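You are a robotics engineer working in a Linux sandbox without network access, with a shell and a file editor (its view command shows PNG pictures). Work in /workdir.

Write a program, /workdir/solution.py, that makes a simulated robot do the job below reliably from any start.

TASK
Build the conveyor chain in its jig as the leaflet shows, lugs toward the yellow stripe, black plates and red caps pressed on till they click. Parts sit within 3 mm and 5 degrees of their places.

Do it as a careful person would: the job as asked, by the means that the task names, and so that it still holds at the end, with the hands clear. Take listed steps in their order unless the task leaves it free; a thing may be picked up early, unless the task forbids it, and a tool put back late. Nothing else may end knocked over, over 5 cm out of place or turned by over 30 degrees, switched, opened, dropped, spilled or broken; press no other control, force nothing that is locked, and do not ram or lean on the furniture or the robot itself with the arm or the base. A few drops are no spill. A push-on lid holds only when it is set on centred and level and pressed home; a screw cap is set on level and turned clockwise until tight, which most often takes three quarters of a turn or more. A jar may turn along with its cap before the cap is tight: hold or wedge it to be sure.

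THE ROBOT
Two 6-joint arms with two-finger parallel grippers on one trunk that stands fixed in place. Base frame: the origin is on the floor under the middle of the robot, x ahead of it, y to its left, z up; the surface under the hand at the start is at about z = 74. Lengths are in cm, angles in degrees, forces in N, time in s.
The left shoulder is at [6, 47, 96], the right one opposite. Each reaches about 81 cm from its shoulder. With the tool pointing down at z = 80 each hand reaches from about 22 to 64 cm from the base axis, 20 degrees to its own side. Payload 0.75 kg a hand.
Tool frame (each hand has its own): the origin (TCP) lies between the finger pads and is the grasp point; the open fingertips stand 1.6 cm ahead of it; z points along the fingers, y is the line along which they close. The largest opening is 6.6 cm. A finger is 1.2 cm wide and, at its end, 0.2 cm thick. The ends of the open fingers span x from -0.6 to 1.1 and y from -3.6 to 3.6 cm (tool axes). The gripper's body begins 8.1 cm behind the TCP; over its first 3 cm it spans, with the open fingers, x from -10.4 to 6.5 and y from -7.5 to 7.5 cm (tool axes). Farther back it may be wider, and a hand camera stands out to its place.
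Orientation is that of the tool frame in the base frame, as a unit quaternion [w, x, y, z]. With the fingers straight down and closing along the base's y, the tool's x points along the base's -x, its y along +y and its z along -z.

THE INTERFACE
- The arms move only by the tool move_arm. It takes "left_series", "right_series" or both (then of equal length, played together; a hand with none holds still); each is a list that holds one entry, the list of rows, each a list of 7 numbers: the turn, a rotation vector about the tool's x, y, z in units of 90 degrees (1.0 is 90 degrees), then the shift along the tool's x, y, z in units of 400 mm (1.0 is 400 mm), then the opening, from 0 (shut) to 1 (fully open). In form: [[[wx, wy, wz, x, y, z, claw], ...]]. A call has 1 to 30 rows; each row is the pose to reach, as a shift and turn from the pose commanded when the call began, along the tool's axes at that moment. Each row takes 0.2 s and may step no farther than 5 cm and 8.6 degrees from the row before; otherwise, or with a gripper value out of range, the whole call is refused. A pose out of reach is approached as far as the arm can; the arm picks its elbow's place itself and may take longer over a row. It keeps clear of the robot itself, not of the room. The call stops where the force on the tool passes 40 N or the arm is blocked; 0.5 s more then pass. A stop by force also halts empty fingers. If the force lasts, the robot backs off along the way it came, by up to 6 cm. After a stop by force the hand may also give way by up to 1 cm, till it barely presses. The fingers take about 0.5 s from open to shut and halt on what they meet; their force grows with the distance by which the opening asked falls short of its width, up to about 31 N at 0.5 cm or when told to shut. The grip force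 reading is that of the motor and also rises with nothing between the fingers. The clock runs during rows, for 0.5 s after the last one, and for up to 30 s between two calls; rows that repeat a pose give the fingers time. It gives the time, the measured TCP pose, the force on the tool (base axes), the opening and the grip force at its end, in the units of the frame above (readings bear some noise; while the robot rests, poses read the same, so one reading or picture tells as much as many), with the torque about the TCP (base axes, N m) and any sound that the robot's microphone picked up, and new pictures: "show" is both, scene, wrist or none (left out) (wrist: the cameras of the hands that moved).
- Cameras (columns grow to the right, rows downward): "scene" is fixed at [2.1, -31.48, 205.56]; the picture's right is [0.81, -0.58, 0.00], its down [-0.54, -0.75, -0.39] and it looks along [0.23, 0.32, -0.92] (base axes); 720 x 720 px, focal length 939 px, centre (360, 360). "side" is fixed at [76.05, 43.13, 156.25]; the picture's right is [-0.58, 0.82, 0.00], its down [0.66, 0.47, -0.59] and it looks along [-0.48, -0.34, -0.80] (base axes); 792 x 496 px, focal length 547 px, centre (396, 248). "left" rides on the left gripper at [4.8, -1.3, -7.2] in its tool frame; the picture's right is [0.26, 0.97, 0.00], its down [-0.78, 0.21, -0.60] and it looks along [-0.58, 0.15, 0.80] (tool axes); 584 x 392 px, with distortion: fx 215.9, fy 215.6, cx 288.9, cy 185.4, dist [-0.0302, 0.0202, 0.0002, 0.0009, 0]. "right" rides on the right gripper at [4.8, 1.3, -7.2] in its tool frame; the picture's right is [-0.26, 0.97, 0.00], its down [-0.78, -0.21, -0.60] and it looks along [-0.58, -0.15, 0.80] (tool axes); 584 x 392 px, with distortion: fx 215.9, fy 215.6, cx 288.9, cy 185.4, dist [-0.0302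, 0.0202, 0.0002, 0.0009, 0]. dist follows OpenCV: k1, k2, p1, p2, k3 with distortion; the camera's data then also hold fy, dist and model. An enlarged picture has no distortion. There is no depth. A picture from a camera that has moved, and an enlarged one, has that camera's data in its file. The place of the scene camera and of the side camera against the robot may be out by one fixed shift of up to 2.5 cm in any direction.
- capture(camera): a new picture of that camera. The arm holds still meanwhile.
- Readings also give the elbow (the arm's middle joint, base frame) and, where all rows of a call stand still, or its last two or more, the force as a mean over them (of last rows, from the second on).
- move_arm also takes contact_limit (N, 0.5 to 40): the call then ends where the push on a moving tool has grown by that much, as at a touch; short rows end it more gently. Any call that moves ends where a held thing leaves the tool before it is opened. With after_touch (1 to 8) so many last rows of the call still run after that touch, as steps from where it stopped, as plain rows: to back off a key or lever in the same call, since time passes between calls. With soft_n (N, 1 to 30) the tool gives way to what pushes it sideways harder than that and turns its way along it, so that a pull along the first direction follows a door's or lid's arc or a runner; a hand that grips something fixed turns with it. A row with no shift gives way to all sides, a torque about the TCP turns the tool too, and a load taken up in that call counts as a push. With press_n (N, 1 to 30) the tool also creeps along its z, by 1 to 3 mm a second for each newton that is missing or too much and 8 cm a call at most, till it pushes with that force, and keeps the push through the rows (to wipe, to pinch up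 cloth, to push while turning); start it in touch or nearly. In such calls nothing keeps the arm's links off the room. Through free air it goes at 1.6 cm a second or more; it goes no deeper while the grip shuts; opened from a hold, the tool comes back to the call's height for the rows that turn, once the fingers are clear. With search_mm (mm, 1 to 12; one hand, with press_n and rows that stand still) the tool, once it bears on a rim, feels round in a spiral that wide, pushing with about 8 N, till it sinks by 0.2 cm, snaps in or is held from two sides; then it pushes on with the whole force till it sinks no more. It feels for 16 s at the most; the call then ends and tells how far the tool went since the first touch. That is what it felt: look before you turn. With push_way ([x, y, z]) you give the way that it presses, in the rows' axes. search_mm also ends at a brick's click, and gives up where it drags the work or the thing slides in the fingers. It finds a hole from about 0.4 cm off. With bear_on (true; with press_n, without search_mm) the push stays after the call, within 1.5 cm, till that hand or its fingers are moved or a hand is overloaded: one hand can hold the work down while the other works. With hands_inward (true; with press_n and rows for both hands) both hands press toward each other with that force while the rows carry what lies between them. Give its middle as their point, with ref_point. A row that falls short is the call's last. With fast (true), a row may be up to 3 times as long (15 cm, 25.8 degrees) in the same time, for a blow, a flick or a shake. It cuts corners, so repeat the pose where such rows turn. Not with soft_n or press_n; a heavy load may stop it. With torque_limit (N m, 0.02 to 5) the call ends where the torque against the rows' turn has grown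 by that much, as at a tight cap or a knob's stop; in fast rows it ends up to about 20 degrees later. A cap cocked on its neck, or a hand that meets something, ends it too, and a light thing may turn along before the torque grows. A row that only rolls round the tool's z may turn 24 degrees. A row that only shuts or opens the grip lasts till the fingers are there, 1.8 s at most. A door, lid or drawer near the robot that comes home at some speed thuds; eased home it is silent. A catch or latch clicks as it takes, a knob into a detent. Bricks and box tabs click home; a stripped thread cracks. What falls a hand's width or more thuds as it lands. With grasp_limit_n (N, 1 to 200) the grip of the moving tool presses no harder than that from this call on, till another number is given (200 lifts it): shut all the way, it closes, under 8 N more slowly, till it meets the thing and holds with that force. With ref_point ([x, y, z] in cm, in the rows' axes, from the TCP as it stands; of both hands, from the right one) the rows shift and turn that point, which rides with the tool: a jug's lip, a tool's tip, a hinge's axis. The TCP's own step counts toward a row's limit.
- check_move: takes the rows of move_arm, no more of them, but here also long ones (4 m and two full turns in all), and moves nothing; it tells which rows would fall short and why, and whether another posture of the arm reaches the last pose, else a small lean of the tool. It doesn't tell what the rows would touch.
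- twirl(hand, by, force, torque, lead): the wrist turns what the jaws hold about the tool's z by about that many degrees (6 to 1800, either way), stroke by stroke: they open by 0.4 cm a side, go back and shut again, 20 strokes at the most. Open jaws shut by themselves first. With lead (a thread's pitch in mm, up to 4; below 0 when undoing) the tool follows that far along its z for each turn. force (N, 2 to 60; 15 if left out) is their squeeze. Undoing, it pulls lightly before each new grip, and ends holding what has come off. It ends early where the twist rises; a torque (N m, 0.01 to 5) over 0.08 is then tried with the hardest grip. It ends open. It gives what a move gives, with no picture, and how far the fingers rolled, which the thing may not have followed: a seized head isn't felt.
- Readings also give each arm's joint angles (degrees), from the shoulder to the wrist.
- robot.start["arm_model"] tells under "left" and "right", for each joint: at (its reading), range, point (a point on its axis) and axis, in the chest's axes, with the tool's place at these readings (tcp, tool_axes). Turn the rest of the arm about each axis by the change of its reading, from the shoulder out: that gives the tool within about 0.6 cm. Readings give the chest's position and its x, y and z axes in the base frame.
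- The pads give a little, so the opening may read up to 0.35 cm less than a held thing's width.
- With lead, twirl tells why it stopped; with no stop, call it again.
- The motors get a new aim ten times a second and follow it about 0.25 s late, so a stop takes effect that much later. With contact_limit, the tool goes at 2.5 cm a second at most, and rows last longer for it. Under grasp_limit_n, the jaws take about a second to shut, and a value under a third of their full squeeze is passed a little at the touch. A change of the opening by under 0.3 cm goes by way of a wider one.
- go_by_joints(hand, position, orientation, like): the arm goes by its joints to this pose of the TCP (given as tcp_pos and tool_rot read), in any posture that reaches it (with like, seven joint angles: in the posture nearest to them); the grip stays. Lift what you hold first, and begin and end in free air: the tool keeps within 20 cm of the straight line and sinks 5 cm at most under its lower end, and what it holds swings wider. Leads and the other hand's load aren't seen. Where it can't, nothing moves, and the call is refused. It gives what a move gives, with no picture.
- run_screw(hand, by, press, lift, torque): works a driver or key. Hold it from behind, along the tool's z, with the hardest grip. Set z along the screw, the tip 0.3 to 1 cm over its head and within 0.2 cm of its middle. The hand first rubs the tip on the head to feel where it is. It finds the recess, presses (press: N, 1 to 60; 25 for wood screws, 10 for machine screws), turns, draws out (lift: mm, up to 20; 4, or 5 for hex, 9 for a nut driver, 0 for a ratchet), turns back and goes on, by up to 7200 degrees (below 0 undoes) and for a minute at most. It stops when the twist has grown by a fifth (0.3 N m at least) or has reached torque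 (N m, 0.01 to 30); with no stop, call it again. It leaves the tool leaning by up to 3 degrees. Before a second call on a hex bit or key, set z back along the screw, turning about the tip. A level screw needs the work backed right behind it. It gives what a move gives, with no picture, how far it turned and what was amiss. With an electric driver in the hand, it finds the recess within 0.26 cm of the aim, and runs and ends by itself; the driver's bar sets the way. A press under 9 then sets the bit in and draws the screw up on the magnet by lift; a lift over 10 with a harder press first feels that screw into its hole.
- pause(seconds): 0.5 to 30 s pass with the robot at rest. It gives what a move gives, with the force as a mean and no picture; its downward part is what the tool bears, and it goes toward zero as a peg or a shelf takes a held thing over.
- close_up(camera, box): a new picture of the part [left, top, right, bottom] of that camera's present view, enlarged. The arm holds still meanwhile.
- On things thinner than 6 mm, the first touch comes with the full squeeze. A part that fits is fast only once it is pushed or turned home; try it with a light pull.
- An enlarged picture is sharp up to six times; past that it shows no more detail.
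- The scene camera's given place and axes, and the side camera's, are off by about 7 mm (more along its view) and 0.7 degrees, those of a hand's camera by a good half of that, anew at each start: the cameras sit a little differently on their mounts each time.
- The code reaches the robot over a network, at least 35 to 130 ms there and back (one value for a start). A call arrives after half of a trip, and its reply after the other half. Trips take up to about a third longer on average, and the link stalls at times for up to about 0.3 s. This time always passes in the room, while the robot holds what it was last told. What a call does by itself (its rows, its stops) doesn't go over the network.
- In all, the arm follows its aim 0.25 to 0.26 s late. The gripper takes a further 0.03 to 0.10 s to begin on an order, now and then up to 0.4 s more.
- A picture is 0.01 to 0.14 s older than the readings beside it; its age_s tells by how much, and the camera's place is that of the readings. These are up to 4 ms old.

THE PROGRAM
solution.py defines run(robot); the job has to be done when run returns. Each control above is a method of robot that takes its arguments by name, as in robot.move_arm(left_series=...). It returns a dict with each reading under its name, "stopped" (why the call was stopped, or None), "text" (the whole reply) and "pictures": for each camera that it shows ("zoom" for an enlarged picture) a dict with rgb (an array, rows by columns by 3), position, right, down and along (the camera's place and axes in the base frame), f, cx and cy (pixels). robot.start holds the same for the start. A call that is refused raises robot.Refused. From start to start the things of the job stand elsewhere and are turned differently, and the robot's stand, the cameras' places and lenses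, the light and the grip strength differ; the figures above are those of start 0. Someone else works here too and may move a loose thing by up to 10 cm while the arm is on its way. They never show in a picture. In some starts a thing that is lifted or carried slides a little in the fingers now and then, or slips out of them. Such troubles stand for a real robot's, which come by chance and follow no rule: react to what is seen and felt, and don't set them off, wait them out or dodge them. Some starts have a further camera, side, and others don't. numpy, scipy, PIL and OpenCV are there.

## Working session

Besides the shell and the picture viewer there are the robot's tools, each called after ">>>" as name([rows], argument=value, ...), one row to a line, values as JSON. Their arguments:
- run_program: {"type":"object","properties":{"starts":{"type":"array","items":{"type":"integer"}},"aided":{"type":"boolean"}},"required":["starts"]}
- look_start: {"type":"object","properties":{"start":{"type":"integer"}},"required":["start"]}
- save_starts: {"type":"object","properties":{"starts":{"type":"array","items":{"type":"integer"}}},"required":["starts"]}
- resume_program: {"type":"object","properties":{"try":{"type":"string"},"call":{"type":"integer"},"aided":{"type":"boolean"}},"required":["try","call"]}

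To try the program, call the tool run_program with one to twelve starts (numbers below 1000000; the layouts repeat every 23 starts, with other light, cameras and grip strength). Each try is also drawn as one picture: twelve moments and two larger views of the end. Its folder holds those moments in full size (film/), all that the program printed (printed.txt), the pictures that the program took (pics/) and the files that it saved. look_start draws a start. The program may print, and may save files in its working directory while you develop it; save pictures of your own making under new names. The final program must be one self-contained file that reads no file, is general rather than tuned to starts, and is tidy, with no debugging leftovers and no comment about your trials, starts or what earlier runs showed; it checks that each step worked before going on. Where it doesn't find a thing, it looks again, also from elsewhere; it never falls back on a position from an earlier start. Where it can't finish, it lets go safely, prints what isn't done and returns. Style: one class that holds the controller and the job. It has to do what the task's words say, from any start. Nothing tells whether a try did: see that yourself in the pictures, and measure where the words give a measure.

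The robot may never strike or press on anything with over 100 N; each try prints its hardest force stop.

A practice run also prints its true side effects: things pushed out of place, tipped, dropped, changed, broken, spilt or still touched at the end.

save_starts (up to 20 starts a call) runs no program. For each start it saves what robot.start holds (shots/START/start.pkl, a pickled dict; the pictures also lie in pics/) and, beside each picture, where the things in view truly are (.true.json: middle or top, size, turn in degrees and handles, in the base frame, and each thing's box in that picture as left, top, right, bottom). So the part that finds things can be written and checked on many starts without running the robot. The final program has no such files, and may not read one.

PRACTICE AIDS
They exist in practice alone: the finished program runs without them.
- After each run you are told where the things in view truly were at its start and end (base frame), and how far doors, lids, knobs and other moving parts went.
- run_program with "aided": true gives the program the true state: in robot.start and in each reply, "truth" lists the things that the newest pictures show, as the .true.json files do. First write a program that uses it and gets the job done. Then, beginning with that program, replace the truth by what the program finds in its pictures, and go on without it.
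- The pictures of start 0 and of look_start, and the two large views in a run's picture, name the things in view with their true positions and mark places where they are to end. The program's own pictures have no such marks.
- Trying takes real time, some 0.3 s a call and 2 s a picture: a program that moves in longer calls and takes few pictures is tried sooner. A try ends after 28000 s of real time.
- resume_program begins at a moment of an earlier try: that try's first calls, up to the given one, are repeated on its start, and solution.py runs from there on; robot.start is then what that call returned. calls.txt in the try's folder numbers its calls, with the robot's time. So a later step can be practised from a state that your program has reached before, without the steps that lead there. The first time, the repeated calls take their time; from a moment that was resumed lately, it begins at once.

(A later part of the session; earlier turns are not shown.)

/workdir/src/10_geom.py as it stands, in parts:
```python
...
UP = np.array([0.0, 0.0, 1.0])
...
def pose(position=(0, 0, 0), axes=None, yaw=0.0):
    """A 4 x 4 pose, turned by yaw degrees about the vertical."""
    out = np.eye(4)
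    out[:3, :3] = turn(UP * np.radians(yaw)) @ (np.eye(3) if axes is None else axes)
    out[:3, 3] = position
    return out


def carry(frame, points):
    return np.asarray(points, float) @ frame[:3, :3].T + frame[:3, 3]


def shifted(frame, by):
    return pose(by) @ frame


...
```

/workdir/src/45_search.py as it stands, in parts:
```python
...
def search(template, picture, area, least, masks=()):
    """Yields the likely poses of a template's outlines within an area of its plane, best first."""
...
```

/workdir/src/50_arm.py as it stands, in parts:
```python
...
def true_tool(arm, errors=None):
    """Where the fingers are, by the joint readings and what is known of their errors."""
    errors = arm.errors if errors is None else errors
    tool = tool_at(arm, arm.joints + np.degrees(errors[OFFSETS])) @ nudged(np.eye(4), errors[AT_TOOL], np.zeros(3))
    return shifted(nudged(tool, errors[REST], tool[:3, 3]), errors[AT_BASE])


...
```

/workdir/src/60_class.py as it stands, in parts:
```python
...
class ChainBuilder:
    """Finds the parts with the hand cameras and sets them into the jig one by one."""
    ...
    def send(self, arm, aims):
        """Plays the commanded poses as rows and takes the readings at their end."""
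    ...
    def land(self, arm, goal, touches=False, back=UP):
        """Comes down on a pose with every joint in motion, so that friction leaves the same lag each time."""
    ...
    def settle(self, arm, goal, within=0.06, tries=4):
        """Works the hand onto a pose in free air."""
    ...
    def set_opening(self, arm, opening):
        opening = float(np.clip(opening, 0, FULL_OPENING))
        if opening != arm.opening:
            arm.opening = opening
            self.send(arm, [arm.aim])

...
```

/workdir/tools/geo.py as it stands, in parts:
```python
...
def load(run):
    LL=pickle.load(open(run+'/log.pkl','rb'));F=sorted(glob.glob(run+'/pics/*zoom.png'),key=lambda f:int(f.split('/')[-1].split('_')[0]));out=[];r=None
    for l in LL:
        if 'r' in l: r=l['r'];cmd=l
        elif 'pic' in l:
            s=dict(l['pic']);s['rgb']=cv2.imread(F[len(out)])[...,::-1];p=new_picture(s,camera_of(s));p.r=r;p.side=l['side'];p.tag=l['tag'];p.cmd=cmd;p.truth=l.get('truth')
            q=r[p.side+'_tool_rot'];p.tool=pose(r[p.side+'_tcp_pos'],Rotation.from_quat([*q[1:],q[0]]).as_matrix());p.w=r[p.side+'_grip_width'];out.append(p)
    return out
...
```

View /workdir/tmp/a.jpg

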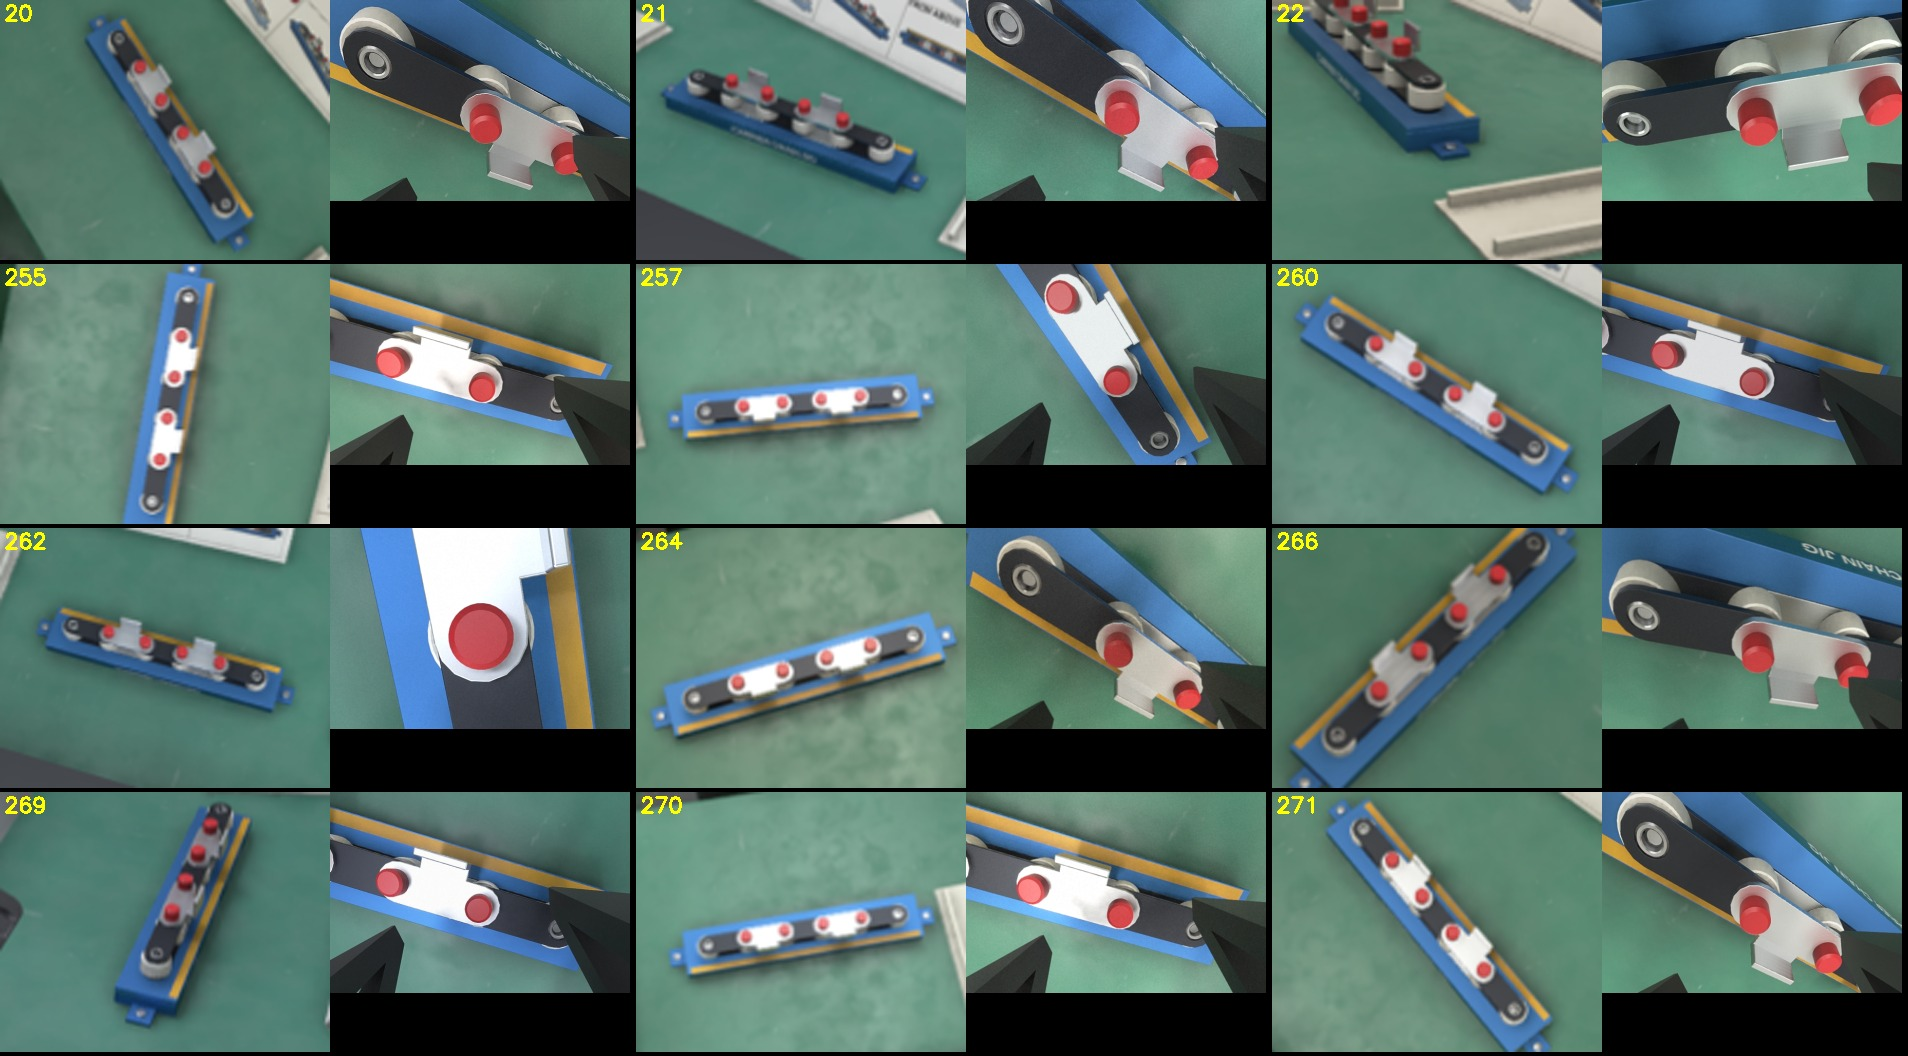

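```bash
cd /workdir; cat > tmp/c1.py <<'E'
import glob,re,pickle
tot={'cap':0,'black':0}; 
for d in sorted(glob.glob('runs/03[0-9]_start*')+glob.glob('runs/02[4-9]_start*')):
    try: L=open(d+'/log.txt').read().split('\n')
    except: continue
    for i,l in enumerate(L):
        m=re.match(r'\[(\d+)\] SEATED (cap|black)',l)
        if m: tot[m[2]]+=1
        if 'NOTE tamped' in l:
            prev=[x for x in L[:i] if 'SEATED' in x][-1]; k=max(j for j in range(i) if 'PLAN' in L[j])
            ev=[re.sub(r'<.*>','',x.split('] ',1)[1])[:34] for x in L[k:i] if re.search('PUSH|TROUBLE|ENTRY|NOTE drop',x)]
            print(d[5:],prev[:32],'|',l[-12:],'|',ev[-4:])
print(tot)
log=pickle.load(open('runs/039_start240/log.pkl','rb'))
print([k for k in log[700]])
print([(l['n'],l.get('heard')) for l in log if l.get('heard')])
E
python3 tmp/c1.py | cut -c1-700; head -5 runs/040_start20/calls.txt; sed -n 14,40p tools/dev.py | cut -c1-220
```

```text
033_start139 [596] SEATED black plate [0, 1]  | d 0.05 False | ['ENTRY black plate [0, 1] 2.4 0 h=2', 'PUSH 5 h=2.03 ', 'PUSH 9 h=2.02 ', 'PUSH 12 h=2.05 ']
033_start139 [652] SEATED black plate [2, 3]  |  -0.00 False | ['ENTRY black plate [2, 3] 2.4 0 h=2', 'PUSH 5 h=2.00 ', 'PUSH 9 h=2.00 ', 'PUSH 12 h=2.00 ']
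033_start139 [720] SEATED black plate [4, 5]  | d 0.01 False | ['ENTRY black plate [4, 5] 2.4 0 h=2', 'PUSH 5 h=2.12 ', 'PUSH 9 h=2.11 ', 'PUSH 12 h=2.10 ']
033_start139 [855] SEATED cap [1] 0.80 110  | d 0.22 False | ['ENTRY cap [1] 3.7 0 h=3.03  ', 'PUSH 5 h=2.87 ', 'PUSH 9 h=2.87 ', 'PUSH 12 h=2.88 ']
033_start139 [903] SEATED cap [2] 0.88 109  | d 0.25 False | ['ENTRY cap [2] 3.7 0 h=3.15  ', 'PUSH 5 h=2.95 ', 'PUSH 9 h=2.85 ', 'PUSH 12 h=2.86 ']
033_start139 [952] SEATED cap [3] 0.79 108  | d 0.24 False | ['ENTRY cap [3] 3.7 0 h=3.02  ', 'PUSH 5 h=2.83 ', 'PUSH 9 h=2.83 ', 'PUSH 12 h=2.82 ']
033_start139 [1003] SEATED cap [4] 0.81 110  | d 0.20 False | ['ENTRY cap [4] 3.7 0 h=3.44  ', 'PUSH 5 h=2.86 ', 'PUSH 9 h=2.86 ', 'PUSH 12 h=2.89 ']
033_start140 [755] SEATED cap [3] 0.77 107  | d 0.22 False | ['ENTRY cap [3] 3.7 0 h=3.07  ', 'PUSH 5 h=2.87 ', 'PUSH 9 h=2.79 ', 'PUSH 12 h=2.80 ']
033_start142 [760] SEATED cap [1] 0.78 111  | ed 0.32 True | ['ENTRY cap [1] 3.7 0 h=3.05  ', 'PUSH 5 h=2.90 ', 'PUSH 9 h=2.82 click']
033_start144 [617] SEATED black plate [0, 1]  | d 0.11 False | ['ENTRY black plate [0, 1] 2.4 0 h=2', 'PUSH 5 h=2.06 ', 'PUSH 9 h=2.05 ', 'PUSH 12 h=2.05 ']
033_start144 [690] SEATED black plate [2, 3]  | d 0.10 False | ['ENTRY black plate [2, 3] 2.4 0 h=2', 'PUSH 5 h=2.01 ', 'PUSH 9 h=2.03 ', 'PUSH 12 h=2.04 ']
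033_start144 [743] SEATED black plate [4, 5]  | d 0.10 False | ['ENTRY black plate [4, 5] 2.4 0 h=2', 'PUSH 5 h=2.13 ', 'PUSH 9 h=2.15 ', 'PUSH 12 h=2.16 ']
033_start144 [909] SEATED cap [1] 0.84 112  | d 0.29 False | ['ENTRY cap [1] 3.7 0 h=3.22  ', 'PUSH 5 h=2.84 ', 'PUSH 9 h=2.83 ', 'PUSH 12 h=2.81 ']
033_start144 [963] SEATED cap [2] 0.82 106  | d 0.27 False | ['ENTRY cap [2] 3.7 0 h=3.16  ', 'PUSH 5 h=2.80 ', 'PUSH 9 h=2.79 ', 'PUSH 12 h=2.79 ']
033_start144 [1009] SEATED cap [3] 0.87 111  | d 0.14 False | ['ENTRY cap [3] 3.7 0 h=3.31  ', 'PUSH 5 h=2.93 ', 'PUSH 9 h=2.82 ', 'PUSH 12 h=2.87 ']
033_start144 [1056] SEATED cap [4] 0.84 108  | d 0.16 False | ['ENTRY cap [4] 3.7 0 h=3.08  ', 'PUSH 5 h=2.92 ', 'PUSH 9 h=2.81 ', 'PUSH 12 h=2.82 ']
033_start146 [656] SEATED black plate [0, 1]  | d 0.05 False | ['ENTRY black plate [0, 1] 2.4 0 h=2', 'PUSH 5 h=2.05 ', 'PUSH 9 h=2.05 ', 'PUSH 12 h=2.05 ']
033_start146 [708] SEATED black plate [2, 3]  | d 0.10 False | ['ENTRY black plate [2, 3] 2.4 0 h=2', 'PUSH 5 h=2.05 ', 'PUSH 9 h=2.07 ', 'PUSH 12 h=2.04 ']
033_start146 [755] SEATED black plate [4, 5]  | d 0.05 False | ['ENTRY black plate [4, 5] 2.4 0 h=2', 'PUSH 5 h=2.04 ', 'PUSH 9 h=2.02 ', 'PUSH 12 h=2.04 ']
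033_start146 [913] SEATED cap [1] 0.89 109  | d 0.22 False | ['ENTRY cap [1] 3.7 0 h=2.96  ', 'PUSH 5 h=2.86 ', 'PUSH 9 h=2.86 ', 'PUSH 12 h=2.84 ']
033_start146 [959] SEATED cap [2] 0.77 78  | d 0.28 False | ['ENTRY cap [2] 3.7 0 h=3.05  ', 'PUSH 5 h=2.68 ', 'PUSH 9 h=2.83 ', 'PUSH 12 h=2.64 ']
033_start146 [1004] SEATED cap [3] 0.89 76  | d 0.27 False | ['ENTRY cap [3] 3.7 0 h=2.82  ', 'PUSH 5 h=2.76 ', 'PUSH 9 h=2.79 ', 'PUSH 12 h=2.83 ']
033_start146 [1053] SEATED cap [4] 0.81 111  | d 0.25 False | ['ENTRY cap [4] 3.7 0 h=2.96  ', 'PUSH 5 h=2.92 ', 'PUSH 9 h=2.80 ', 'PUSH 12 h=2.79 ']
033_start155 [847] SEATED cap [3] 0.87 112  | d 0.19 False | ['ENTRY cap [3] 3.7 0 h=3.28  ', 'PUSH 5 h=2.82 ', 'PUSH 9 h=2.81 ', 'PUSH 12 h=2.82 ']
034_start147 [786] SEATED cap [3] 0.80 112  | ed 0.14 True | ['ENTRY cap [3] 3.7 0 h=2.94  ', 'PUSH 5 h=2.80 ', 'PUSH 9 h=2.94 ', 'PUSH 12 h=2.79 click']
034_start147 [835] SEATED cap [4] 0.95 74  | ed 0.19 True | ['ENTRY cap [4] 3.7 0 h=3.15  ', 'PUSH 5 h=2.82 ', 'PUSH 9 h=2.78 ', 'PUSH 12 h=2.81 ']
034_start167 [820] SEATED cap [3] 0.28 109  | ed 0.21 True | ['ENTRY cap [3] 3.7 0 h=2.98  ', 'PUSH 5 h=2.95 ', 'PUSH 9 h=2.93 ', 'PUSH 12 h=2.89 ']
034_start167 [863] SEATED cap [4] 0.80 108  | ed 0.16 True | ['ENTRY cap [4] 3.7 0 h=2.99  ', 'PUSH 5 h=2.88 ', 'PUSH 9 h=2.87 ', 'PUSH 12 h=2.87 ']
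034_start173 [827] SEATED cap [4] 0.87 109  | ed 0.19 True | ['ENTRY cap [4] 3.7 0 h=2.96  ', 'PUSH 5 h=2.86 ', 'PUSH 9 h=2.84 ', 'PUSH 12 h=2.84 ']
035_start162 [794] SEATED cap [2] 0.37 110.0  | d 0.25 False | ['ENTRY cap [2] 3.7 0 h=2.99  ', 'PUSH 5 h=2.94 ', 'PUSH 9 h=2.91 ', 'PUSH 12 h=2.89 ']
036_start163 [1189] SEATED cap [3] 0.67 106.0 | ed 0.19 True | ['ENTRY cap [3] 3.7 0 h=3.23  ', 'PUSH 5 h=2.81 ', 'PUSH 9 h=2.77 ', 'PUSH 12 h=2.77 ']
036_start185 [869] SEATED cap [1] 0.81 112.0  | ed 0.24 True | ['TROUBLE the cap was not made out i']
037_start209 [697] SEATED cap [3] 0.94 77.0  | ed 0.16 True | ['ENTRY cap [3] 3.7 0 h=3.18  ', 'PUSH 5 h=2.85 ', 'PUSH 9 h=2.77 click']
037_start216 [773] SEATED cap [4] 0.96 70.0  | ed 0.26 True | ['ENTRY cap [4] 3.7 0 h=3.12  ', 'PUSH 5 h=2.83 ', 'PUSH 9 h=2.80 ', 'PUSH 12 h=2.81 ']
039_start240 [746] SEATED cap [1] 0.78 111.0  | d 0.15 False | ['ENTRY cap [1] 3.7 0 h=3.42  ', 'PUSH 5 h=2.93 ', 'PUSH 9 h=2.85 ', 'PUSH 12 h=2.87 ']
{'cap': 399, 'black': 320}
['what', 'n', 'name', 'guess', 'pose', 'score', 'count', 'camera', 'who', 'dots']
[]
1 1.9 s move_arm
2 3.5 s move_arm
3 4.5 s move_arm
4 4.5 s close_up
5 5.6 s move_arm
    while f and len(out) < 5:
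        if f.f_code.co_name not in ('send', 'drive', 'follow', 'snap', 'look', 'call', 'w', '_snap', '_send'): out.append(f.f_code.co_name)
        f = f.f_back
    return '<'.join(out[:3])
class Spy:
    def __init__(s, r): s.r = r; s.start = r.start; s.Refused = r.Refused
    def __getattr__(s, name):
        def call(**k):
            STATE['n'] += 1; STATE['m'] = STATE.get('m', 0) + 1
            if STATE['m'] > LIMIT[0] or time.time() - STATE['t0'] > LIMIT[1]: raise KeyboardInterrupt
            r = getattr(s.r, name)(**k); STATE['last'] = r; STATE['t'] = r.get('time_s', STATE['t'])
            if name == 'move_arm':
                odd = {a: b for a, b in r.items() if a not in s.start and 'mean force' not in a and 'allow a turn' not in a and a not in ('truth', 'stops so far')}
                if odd or r['stopped']: dbg('REPLY', r['stopped'], odd)
            elif r.get('heard'): dbg('REPLY', name, dict(heard='pic ' + str(r['heard'])))
            return r
        return call
_fit = fit
def fit(shape, guess, pictures, doubt, reach=8, hiders=(), *a, **k):
    f = _fit(shape, guess, pictures, doubt, reach, hiders, *a, **k); n = getattr(pictures[0], 'n', -1)
    name = next((q.name for q in globals().get('KINDS', []) if q.shape is shape), 'jig' if len(shape.edges) > 600 else 'other')
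    LOG.append(dict(what='fit', n=n, name=name, guess=guess, pose=f.pose, score=f.score, count=f.count, camera=pictures[0].camera.copy(), who=who()))
    v = visible_edges(shape, f.pose, pictures[0], hiders)
    if len(v.index): o, w = edges_near(pictures[0], v, 3); LOG[-1]['dots'] = (v.pixels.astype(np.float32), (w * np.exp(-.5 * (o / 1.1) ** 2)).max(1).astype(np.float16))
    if f.count: dbg('  fit', name, who(), 's=%.2f n=%d' % (f.score, f.count), fmt(f.pose), fg(gap(f.pose, guess)))
    return f
__snap, __send = ChainBuilder.snap, ChainBuilder.send
```

```bash
cd /workdir; for r in 039_start240 035_start162 033_start140 033_start155 034_start147 034_start167 034_start173 036_start163 037_start216; do echo "== $r"; grep -A2000 "PLAN cap" runs/$r/log.txt | grep -A1 -E "REPLY.*heard|SEATED|PLAN" | grep -v -E "^--|fit " | awk '/REPLY/{h=$0; sub(/.*heard/,"",h); getline; printf "%s@%s%s; ", substr(h,3,45), $1, $3; next} /PLAN/{printf "\n  PLAN %s %s%s: ", $1, $4, $5} /SEATED/{printf "S%s ", $1}'; echo; done | cut -c1-260; grep -h -oE "'heard': [^}]*" runs/03[3-9]*/log.txt | sort | uniq -c | sort -rn | head -20
```

```text
== 039_start240

  PLAN [707] [1]left: S[746] S[759] 
  PLAN [759] [2]left:  'snap'}@[784]move<press_home<insert; S[790] 
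  PLAN [790] [3]left:  'snap'}@[821]move<press_home<insert; S[827] 
  PLAN [827] [4]left:  'snap'}@[860]move<press_home<insert; S[866] 
== 035_start162

  PLAN [724] [1]left:  'snap'}@[753]move<press_home<insert; S[759] 
  PLAN [759] [2]right: S[794] S[807] 
  PLAN [807] [2]left:  'snap'}@[832]move<press_home<insert; S[838] 
  PLAN [838] [3]right:  'snap'}@[865]move<press_home<insert; S[871] 
  PLAN [871] [4]right:  'snap'}@[900]move<press_home<insert; S[906] 
== 033_start140

  PLAN [659] [1]left:  'snap'}@[681]move<press_home<insert; S[687] 
  PLAN [687] [2]left:  'snap'}@[716]move<press_home<insert; S[722] 
  PLAN [722] [3]right: S[755] S[768] 
  PLAN [768] [4]right:  'snap'}@[791]move<press_home<insert; S[797] 
== 033_start155

  PLAN [750] [1]left:  'snap'}@[781]move<press_home<insert; S[787] 
  PLAN [787] [2]left:  'snap'}@[807]move<press_home<insert; S[813] 
  PLAN [813] [3]left: S[847] S[863] 
  PLAN [863] [4]right:  'snap'}@[888]move<press_home<insert; S[894] 
== 034_start147

  PLAN [669] [1]left:  'snap'}@[696]move<press_home<insert; S[702] 
  PLAN [702] [2]right:  'snap'}@[743]rub<enter<insert; S[751] 
  PLAN [751] [3]right:  'snap'}@[780]move<press_home<insert;  'pop'}@[782]move<leave<insert; S[786]  'snap'}@[795]bear<tamp<check_seat; 
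  PLAN [797] [4]right: S[835]  'snap'}@[841]bear<tamp<check_seat; 
== 034_start167

  PLAN [720] [1]left:  'snap'}@[743]move<press_home<insert; S[749] 
  PLAN [749] [2]left:  'snap'}@[781]move<press_home<insert; S[787] 
  PLAN [787] [3]right: S[820]  'snap'}@[826]bear<tamp<check_seat; 
  PLAN [828] [4]right: S[863]  'snap'}@[872]bear<tamp<check_seat; 
== 034_start173

  PLAN [706] [1]left:  'snap'}@[730]move<press_home<insert; S[736] 
  PLAN [736] [2]right:  'snap'}@[757]move<press_home<insert; S[763] 
  PLAN [763] [3]right:  'snap'}@[787]move<press_home<insert; S[793] 
  PLAN [793] [4]right: S[827]  'snap'}@[834]bear<tamp<check_seat; 
== 036_start163

  PLAN [1093] [1]left:  'snap'}@[1118]move<press_home<insert; S[1124] 
  PLAN [1124] [2]left:  'snap'}@[1150]move<press_home<insert; S[1156] 
  PLAN [1156] [3]right: S[1189]  'snap'}@[1196]bear<tamp<check_seat; 
  PLAN [1198] [4]right:  'snap'}@[1222]move<press_home<insert; S[1228] 
== 037_start216

  PLAN [660] [1]left:  'snap'}@[682]move<press_home<insert; S[688] 
  PLAN [688] [2]right:  'snap'}@[709]move<press_home<insert; S[715] 
  PLAN [715] [3]right:  'snap'}@[736]move<press_home<insert; S[742] 
  PLAN [742] [4]right: S[773]  'snap'}@[779]bear<tamp<check_seat; 
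    376 'heard': 'snap'
      4 'heard': 'pop'
      1 'heard': 'thud', 'stopped in row 11 (left hand)': 'the held thing left the tool; the commanded pose is now the measured one'
```

```bash
cd /workdir; grep -c "heard" runs/033_start139/log.txt runs/033_start144/log.txt; cat > tmp/c2.py <<'E'
import glob,re,numpy as np,collections
R=collections.defaultdict(list)
for d in sorted(glob.glob('runs/03[0-9]_start*')):
    try: L=open(d+'/log.txt').read().split('\n')
    except: continue
    kind=None; 
    for i,l in enumerate(L):
        if 'PLAN' in l: kind=l.split()[2]; fmax=0; done=False; npush=0
        m=re.search(r'F \[([-\d.]+), ([-\d.]+), ([-\d.]+)\]',l)
        if m and kind in('cap','black') and re.search('enter|press_home|tamp',l) and not done:
            f=float(m[3]); npush+='press_home' in l
            if 'snap' in L[i-1]:
                R[kind,l.split()[2].split('<')[0]+str(npush)].append((fmax,f)); done=True
            fmax=max(fmax,f)
for k,v in sorted(R.items()):
    v=np.array(v); print(k,len(v),'max before',np.percentile(v[:,0],[10,50,90,100]).round(1),'after',np.percentile(v[:,1],[0,10,50,90,100]).round(1))
E
python3 tmp/c2.py; W=150 ./lg 034:167 850 873 'try|miss|fit' | cut -c1-150 | grep -E "press_home|tamp|PUSH|ENTRY|REPLY"; W=150 ./lg 033:155 834 862 'try|miss|fit' | cut -c1-150 | grep -E "press_home|tamp|PUSH|ENTRY|REPLY"
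```

```text
runs/033_start139/log.txt:7
runs/033_start144/log.txt:7
('black', 'bear0') 125 max before [ 1.7  2.8  4.2 15.5] after [0.3 2.9 4.9 7.6 9.6]
('black', 'land0') 3 max before [1.1 1.2 1.6 1.7] after [2.3 2.9 5.1 6.1 6.3]
('black', 'move1') 31 max before [3.2 4.2 5.  5.7] after [ 4.8  5.5  8.1 10.4 11.6]
('black', 'move2') 1 max before [3.9 3.9 3.9 3.9] after [5.6 5.6 5.6 5.6 5.6]
('black', 'rub0') 83 max before [ 3.6  5.7 11.9 15.2] after [ 0.5  3.6  6.4  8.8 11.2]
('cap', 'bear3') 13 max before [ 7.6 10.6 12.7 13.1] after [ 6.6  8.3 11.2 13.7 14.4]
('cap', 'land0') 1 max before [4.6 4.6 4.6 4.6] after [9.3 9.3 9.3 9.3 9.3]
('cap', 'land3') 1 max before [15.9 15.9 15.9 15.9] after [10.4 10.4 10.4 10.4 10.4]
('cap', 'move1') 156 max before [ 2.2  3.2  6.  12.1] after [ 4.2  6.8  9.5 12.4 15.5]
('cap', 'move2') 112 max before [ 6.9  8.7 10.1 11.7] after [ 3.8  7.8 11.4 14.1 18.8]
('cap', 'move3') 10 max before [ 6.6 10.  14.6 16.2] after [ 5.3  5.3 11.4 16.3 19.7]
('cap', 'rub0') 3 max before [5.7 6.3 8.9 9.5] after [3.9 4.3 5.7 8.6 9.3]
[852] ENTRY cap [4] 3.7 0 h=2.99 <0.3 -0.1 0.3 | 0.14 -0.10 0.19> 
[853] r move<press_home<insert 3 (46.58 1.48 80.77 y-111.9 t15.9) lag [-0.1 0.4 1.7 -0.5 -0.2 0.1] F [-1.0, 0.4, 5.7] w 1.41
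[854] PUSH 5 h=2.88 
[855] r move<press_home<insert 6 (46.54 1.48 80.75 y-111.3 t16.0) lag [-0.2 0.7 1.7 -0.7 0.1 -0.1] F [1.5, 3.2, 9.4] w 1.41
[856] PUSH 9 h=2.87 
[857] r move<press_home<insert 8 (46.50 1.46 80.76 y-110.6 t15.7) lag [-0.2 0.9 2.2 -0.7 0. -0.1] F [0.0, 1.7, 10.0] w 1.41
[858] PUSH 12 h=2.87 
[865] NOTE tamp [0.01 0.04 0.21]
[866] r set_opening<tamp<check_seat 1 (46.64 1.44 84.66 y-110.7 t16.0) lag [ 0. -1.7 0.5 0. -0.3 -0. ] F [6.3, 6.1, -1.9] w 0.0
[867] r land<settle<tamp 6 (46.66 1.79 83.24 y-110.6 t16.1) lag [ 0.2 -0.3 1.4 -0.3 -0.9 0.2] F [-0.2, 0.2, 0.9] w 0.0
[868] r land<settle<tamp 7 (46.57 1.61 83.15 y-110.8 t15.9) lag [ 0.2 0.2 0.5 -0.2 -0.6 0.1] F [-5.6, -6.4, 1.1] w 0.0
[869] r land<settle<tamp 7 (46.61 1.77 83.32 y-110.5 t16.3) lag [ 0.2 0.3 0.5 -0.5 -0.4 0.4] F [1.9, 0.9, 1.0] w 0.0
[870] r land<settle<tamp 7 (46.60 1.70 83.08 y-110.6 t15.8) lag [ 0.2 -0.1 1.1 -0.4 -1. 0.4] F [-3.7, -3.8, 1.6] w 0.0
[871] r land<tamp<check_seat 9 (46.68 1.87 81.78 y-110.8 t16.2) lag [ 0.2 -0.1 1.7 -0.5 -1.3 0.2] F [-7.7, -9.6, 4.4] w 0.0
[872] REPLY None {'heard': 'snap'}
[872] r bear<tamp<check_seat 4 (46.66 1.89 81.63 y-110.5 t16.3) lag [ 0.1 0.6 1.4 -0.3 -0.2 0.1] F [3.2, 2.7, 11.2] w 0.0
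[873] r move<tamp<check_seat 4 (46.68 1.88 84.85 y-111.0 t16.0) lag [ 0. -2.3 0.8 -0.1 -0.6 -0.2] F [1.9, 2.5, -3.6] w 0.0
[836] ENTRY cap [3] 3.7 0 h=3.28 <-0.3 0.0 -0.1 | -0.01 -0.02 0.48> 
[837] l move<press_home<insert 3 (46.12 1.89 80.65 y-54.9 t16.4) lag [ 0. 0.8 1.2 0.5 -0.2 -0.1] F [5.2, -5.9, 9.8] w 1.39
[838] PUSH 5 h=2.82 
[839] l move<press_home<insert 6 (46.12 1.89 80.57 y-54.8 t16.7) lag [0.1 0.7 0.9 0.3 0.5 0.1] F [4.4, -4.8, 7.0] w 1.39
[840] PUSH 9 h=2.81 
[841] l move<press_home<insert 7 (46.08 1.90 80.57 y-55.1 t16.7) lag [ 0.1 1. 1.2 0.4 0.6 -0.1] F [4.7, -5.4, 7.4] w 1.39
[842] PUSH 12 h=2.82 
[849] NOTE tamp [0.01 0.01 0.07]
[850] l set_opening<tamp<check_seat 1 (46.01 1.99 84.29 y-55.2 t16.6) lag [ 0.1 -1.4 0. 0.1 -0.4 -0.1] F [4.5, -4.1, -2.0] w 0.0
[851] l land<settle<tamp 7 (46.51 1.50 83.22 y-55.1 t16.8) lag [ 0.3 0.2 0.9 -0.3 -0.6 0.4] F [0.7, -0.8, 1.8] w 0.0
[852] l land<settle<tamp 7 (46.49 1.39 83.01 y-55.2 t16.5) lag [ 0.3 -0.3 1.6 -0.1 -1.1 0.3] F [0.7, 0.3, 2.8] w 0.0
[853] l land<settle<tamp 7 (46.43 1.62 83.16 y-55.2 t16.7) lag [ 0.2 0.3 0.6 0. -0.5 0. ] F [0.4, -0.7, 2.2] w 0.0
[854] l land<settle<tamp 7 (46.48 1.48 83.26 y-55.2 t16.8) lag [ 0.2 0.3 0.9 -0.2 -0.6 0.1] F [0.1, -0.4, 2.2] w 0.0
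[855] l land<tamp<check_seat 9 (46.44 1.45 81.74 y-55.1 t17.0) lag [ 0.2 0.6 0.5 -0.1 -0.2 0.2] F [-2.4, 2.3, 5.6] w 0.0
[856] l bear<tamp<check_seat 4 (46.45 1.47 81.70 y-55.1 t16.9) lag [ 0.1 1. 1. 0.4 -0.1 -0.1] F [-4.2, 4.3, 10.9] w 0.0
[857] l bear<tamp<check_seat 4 (46.47 1.46 81.69 y-55.0 t16.8) lag [ 0.1 1.4 1.6 0.5 -0. -0.1] F [3.8, -4.4, 15.4] w 0.0
[858] l bear<tamp<check_seat 4 (46.49 1.46 81.68 y-55.0 t16.6) lag [ 0.2 1.8 2.3 0.4 -0. 0.1] F [4.9, -5.5, 17.3] w 0.0
[859] l bear<tamp<check_seat 4 (46.47 1.48 81.67 y-55.2 t16.8) lag [0.2 2.5 2.2 0.2 0.7 0.1] F [8.8, -9.0, 22.4] w 0.0
[860] l bear<tamp<check_seat 4 (46.45 1.50 81.66 y-55.2 t16.8) lag [0.2 3. 2.4 0.3 1.1 0.1] F [2.9, -3.6, 26.7] w 0.0
[861] l move<tamp<check_seat 6 (46.41 1.59 84.99 y-55.1 t16.2) lag [-0. -1.9 0.4 0.3 -0.7 -0.1] F [0.7, -0.4, -3.6] w 0.0
[862] l set_opening<tamp<check_seat 1 (46.43 1.57 85.15 y-55.2 t16.3) lag [ 0. -1.8 0.5 0.1 -0.8 -0.1] F [3.6, -2.6, -3.4] w 6.57
[862] NOTE tamped 0.19 False
```

```bash
cd /workdir; python3 - <<'E'
import pickle
S=pickle.load(open('runs/039_start240/states.pkl','rb')); print([k for k in S if k>700])
open('tmp/res.py','w').write('RESUME=(%r,759)\n'%S[759]+'''
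def work(self):
    arm=self.arms[0]; seat=self.built[-1]
    t=true_tool(arm); tool=pose(carry(self.jig@seat.pose,UP*1.8),t[:3,:3])
    self.set_opening(arm,2.4)
    self.settle(arm,shifted(tool,UP*1.5),0.1); self.land(arm,tool,True)
    self.set_opening(arm,0)
    out=['w %.2f'%arm.width]
    for k in range(14):
        self.send(arm,[shifted(arm.aim,UP*0.35)]*3)
        r=STATE['last']; out.append('z%.2f F%.1f %s'%(true_tool(arm)[2,3]-tool[2,3],r['left_wrist_force'][2],r.get('heard','')))
        if true_tool(arm)[2,3]-tool[2,3]>1.2: break
    print('; '.join(out),'w %.2f'%arm.width)
ChainBuilder.work=work
''')
E
./mk tmp/res.py
```

```text
[707, 759, 790, 827]
```

>>> resume_program(try="039_start240", call=759, aided=true)

```text
start 240: the program ran to its end; ended at 1102 s after 13 calls; force stops 0; side effects: chain cap1 is still touched; picture: runs/041_start240/film.png
truly, at the start (base frame, cm): pin link middle [58.3, 30.5, 76.1], turned 169.0 degrees; lug plate middle [39.8, -17.4, 76.4], turned -89.0 degrees; pin link middle [42.0, 2.0, 76.1], turned 87.0 degrees; lug plate middle [52.6, -17.3, 75.4], turned 179.0 degrees; bush link middle [36.8, 52.1, 75.2], turned -83.0 degrees; bush link middle [37.4, 32.7, 75.2], turned -99.0 degrees; bush link middle [30.3, 35.2, 75.2], turned -104.0 degrees; white chain roller middle [31.3, 7.0, 74.8], turned 157.0 degrees; white chain roller middle [40.6, -30.0, 74.8], turned -48.0 degrees; white chain roller middle [39.2, 15.6, 74.8], turned -98.0 degrees; white chain roller middle [39.3, 24.1, 74.8], turned -6.0 degrees; white chain roller middle [60.5, 23.2, 74.8], turned -74.0 degrees; white chain roller middle [56.2, 7.0, 74.8], turned 115.0 degrees; red pin cap middle [30.0, 16.6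, 74.6], turned -48.0 degrees; red pin cap middle [40.1, 19.9, 74.6], turned 100.0 degrees; red pin cap middle [41.3, 10.2, 74.6], turned -178.0 degrees
truly, at the end (base frame, cm): pin link middle [47.2, 19.7, 77.7], turned 90.0 degrees; lug plate middle [47.7, 19.7, 79.4], turned -90.0 degrees; pin link middle [47.2, 9.6, 77.7], turned 90.0 degrees; lug plate middle [47.7, 9.6, 79.4], turned -90.0 degrees; bush link middle [47.2, 24.8, 77.2], turned -91.0 degrees; bush link middle [47.2, 14.7, 77.2], turned 90.0 degrees; bush link middle [47.2, 4.5, 77.2], turned 91.0 degrees; white chain roller middle [47.2, 17.2, 77.2], turned -94.0 degrees; white chain roller middle [47.2, 2.0, 77.2], turned 84.0 degrees; white chain roller middle [47.1, 22.3, 77.2], turned -88.0 degrees; white chain roller middle [47.2, 27.4, 77.2], turned -136.0 degrees; white chain roller middle [47.2, 12.1, 77.2], turned -82.0 degrees; white chain roller middle [47.1, 7.0, 77.2], turned 127.0 degrees; red pin cap middle [30.0, 16.6, 74.6], turned -48.0 degrees; red pin cap middle [46.6, 22.7, 80.8], turned -43.0 degrees; red pin cap middle [41.3, 10.2, 74.6], turned -178.0 degrees
w 1.41; z0.04 F4.2 ; z0.05 F-2.2 ; z0.09 F-4.0 ; z0.14 F-6.2 ; z0.35 F-4.4 pop; z0.53 F-5.0 ; z0.90 F-2.5 ; z1.17 F-4.2 ; z1.38 F-4.0  w 1.40
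built 17 calls 772 sim 1102 real 1280 cpu 3
```

```bash
cd /workdir; ./mk
```

```text
(no output)
```

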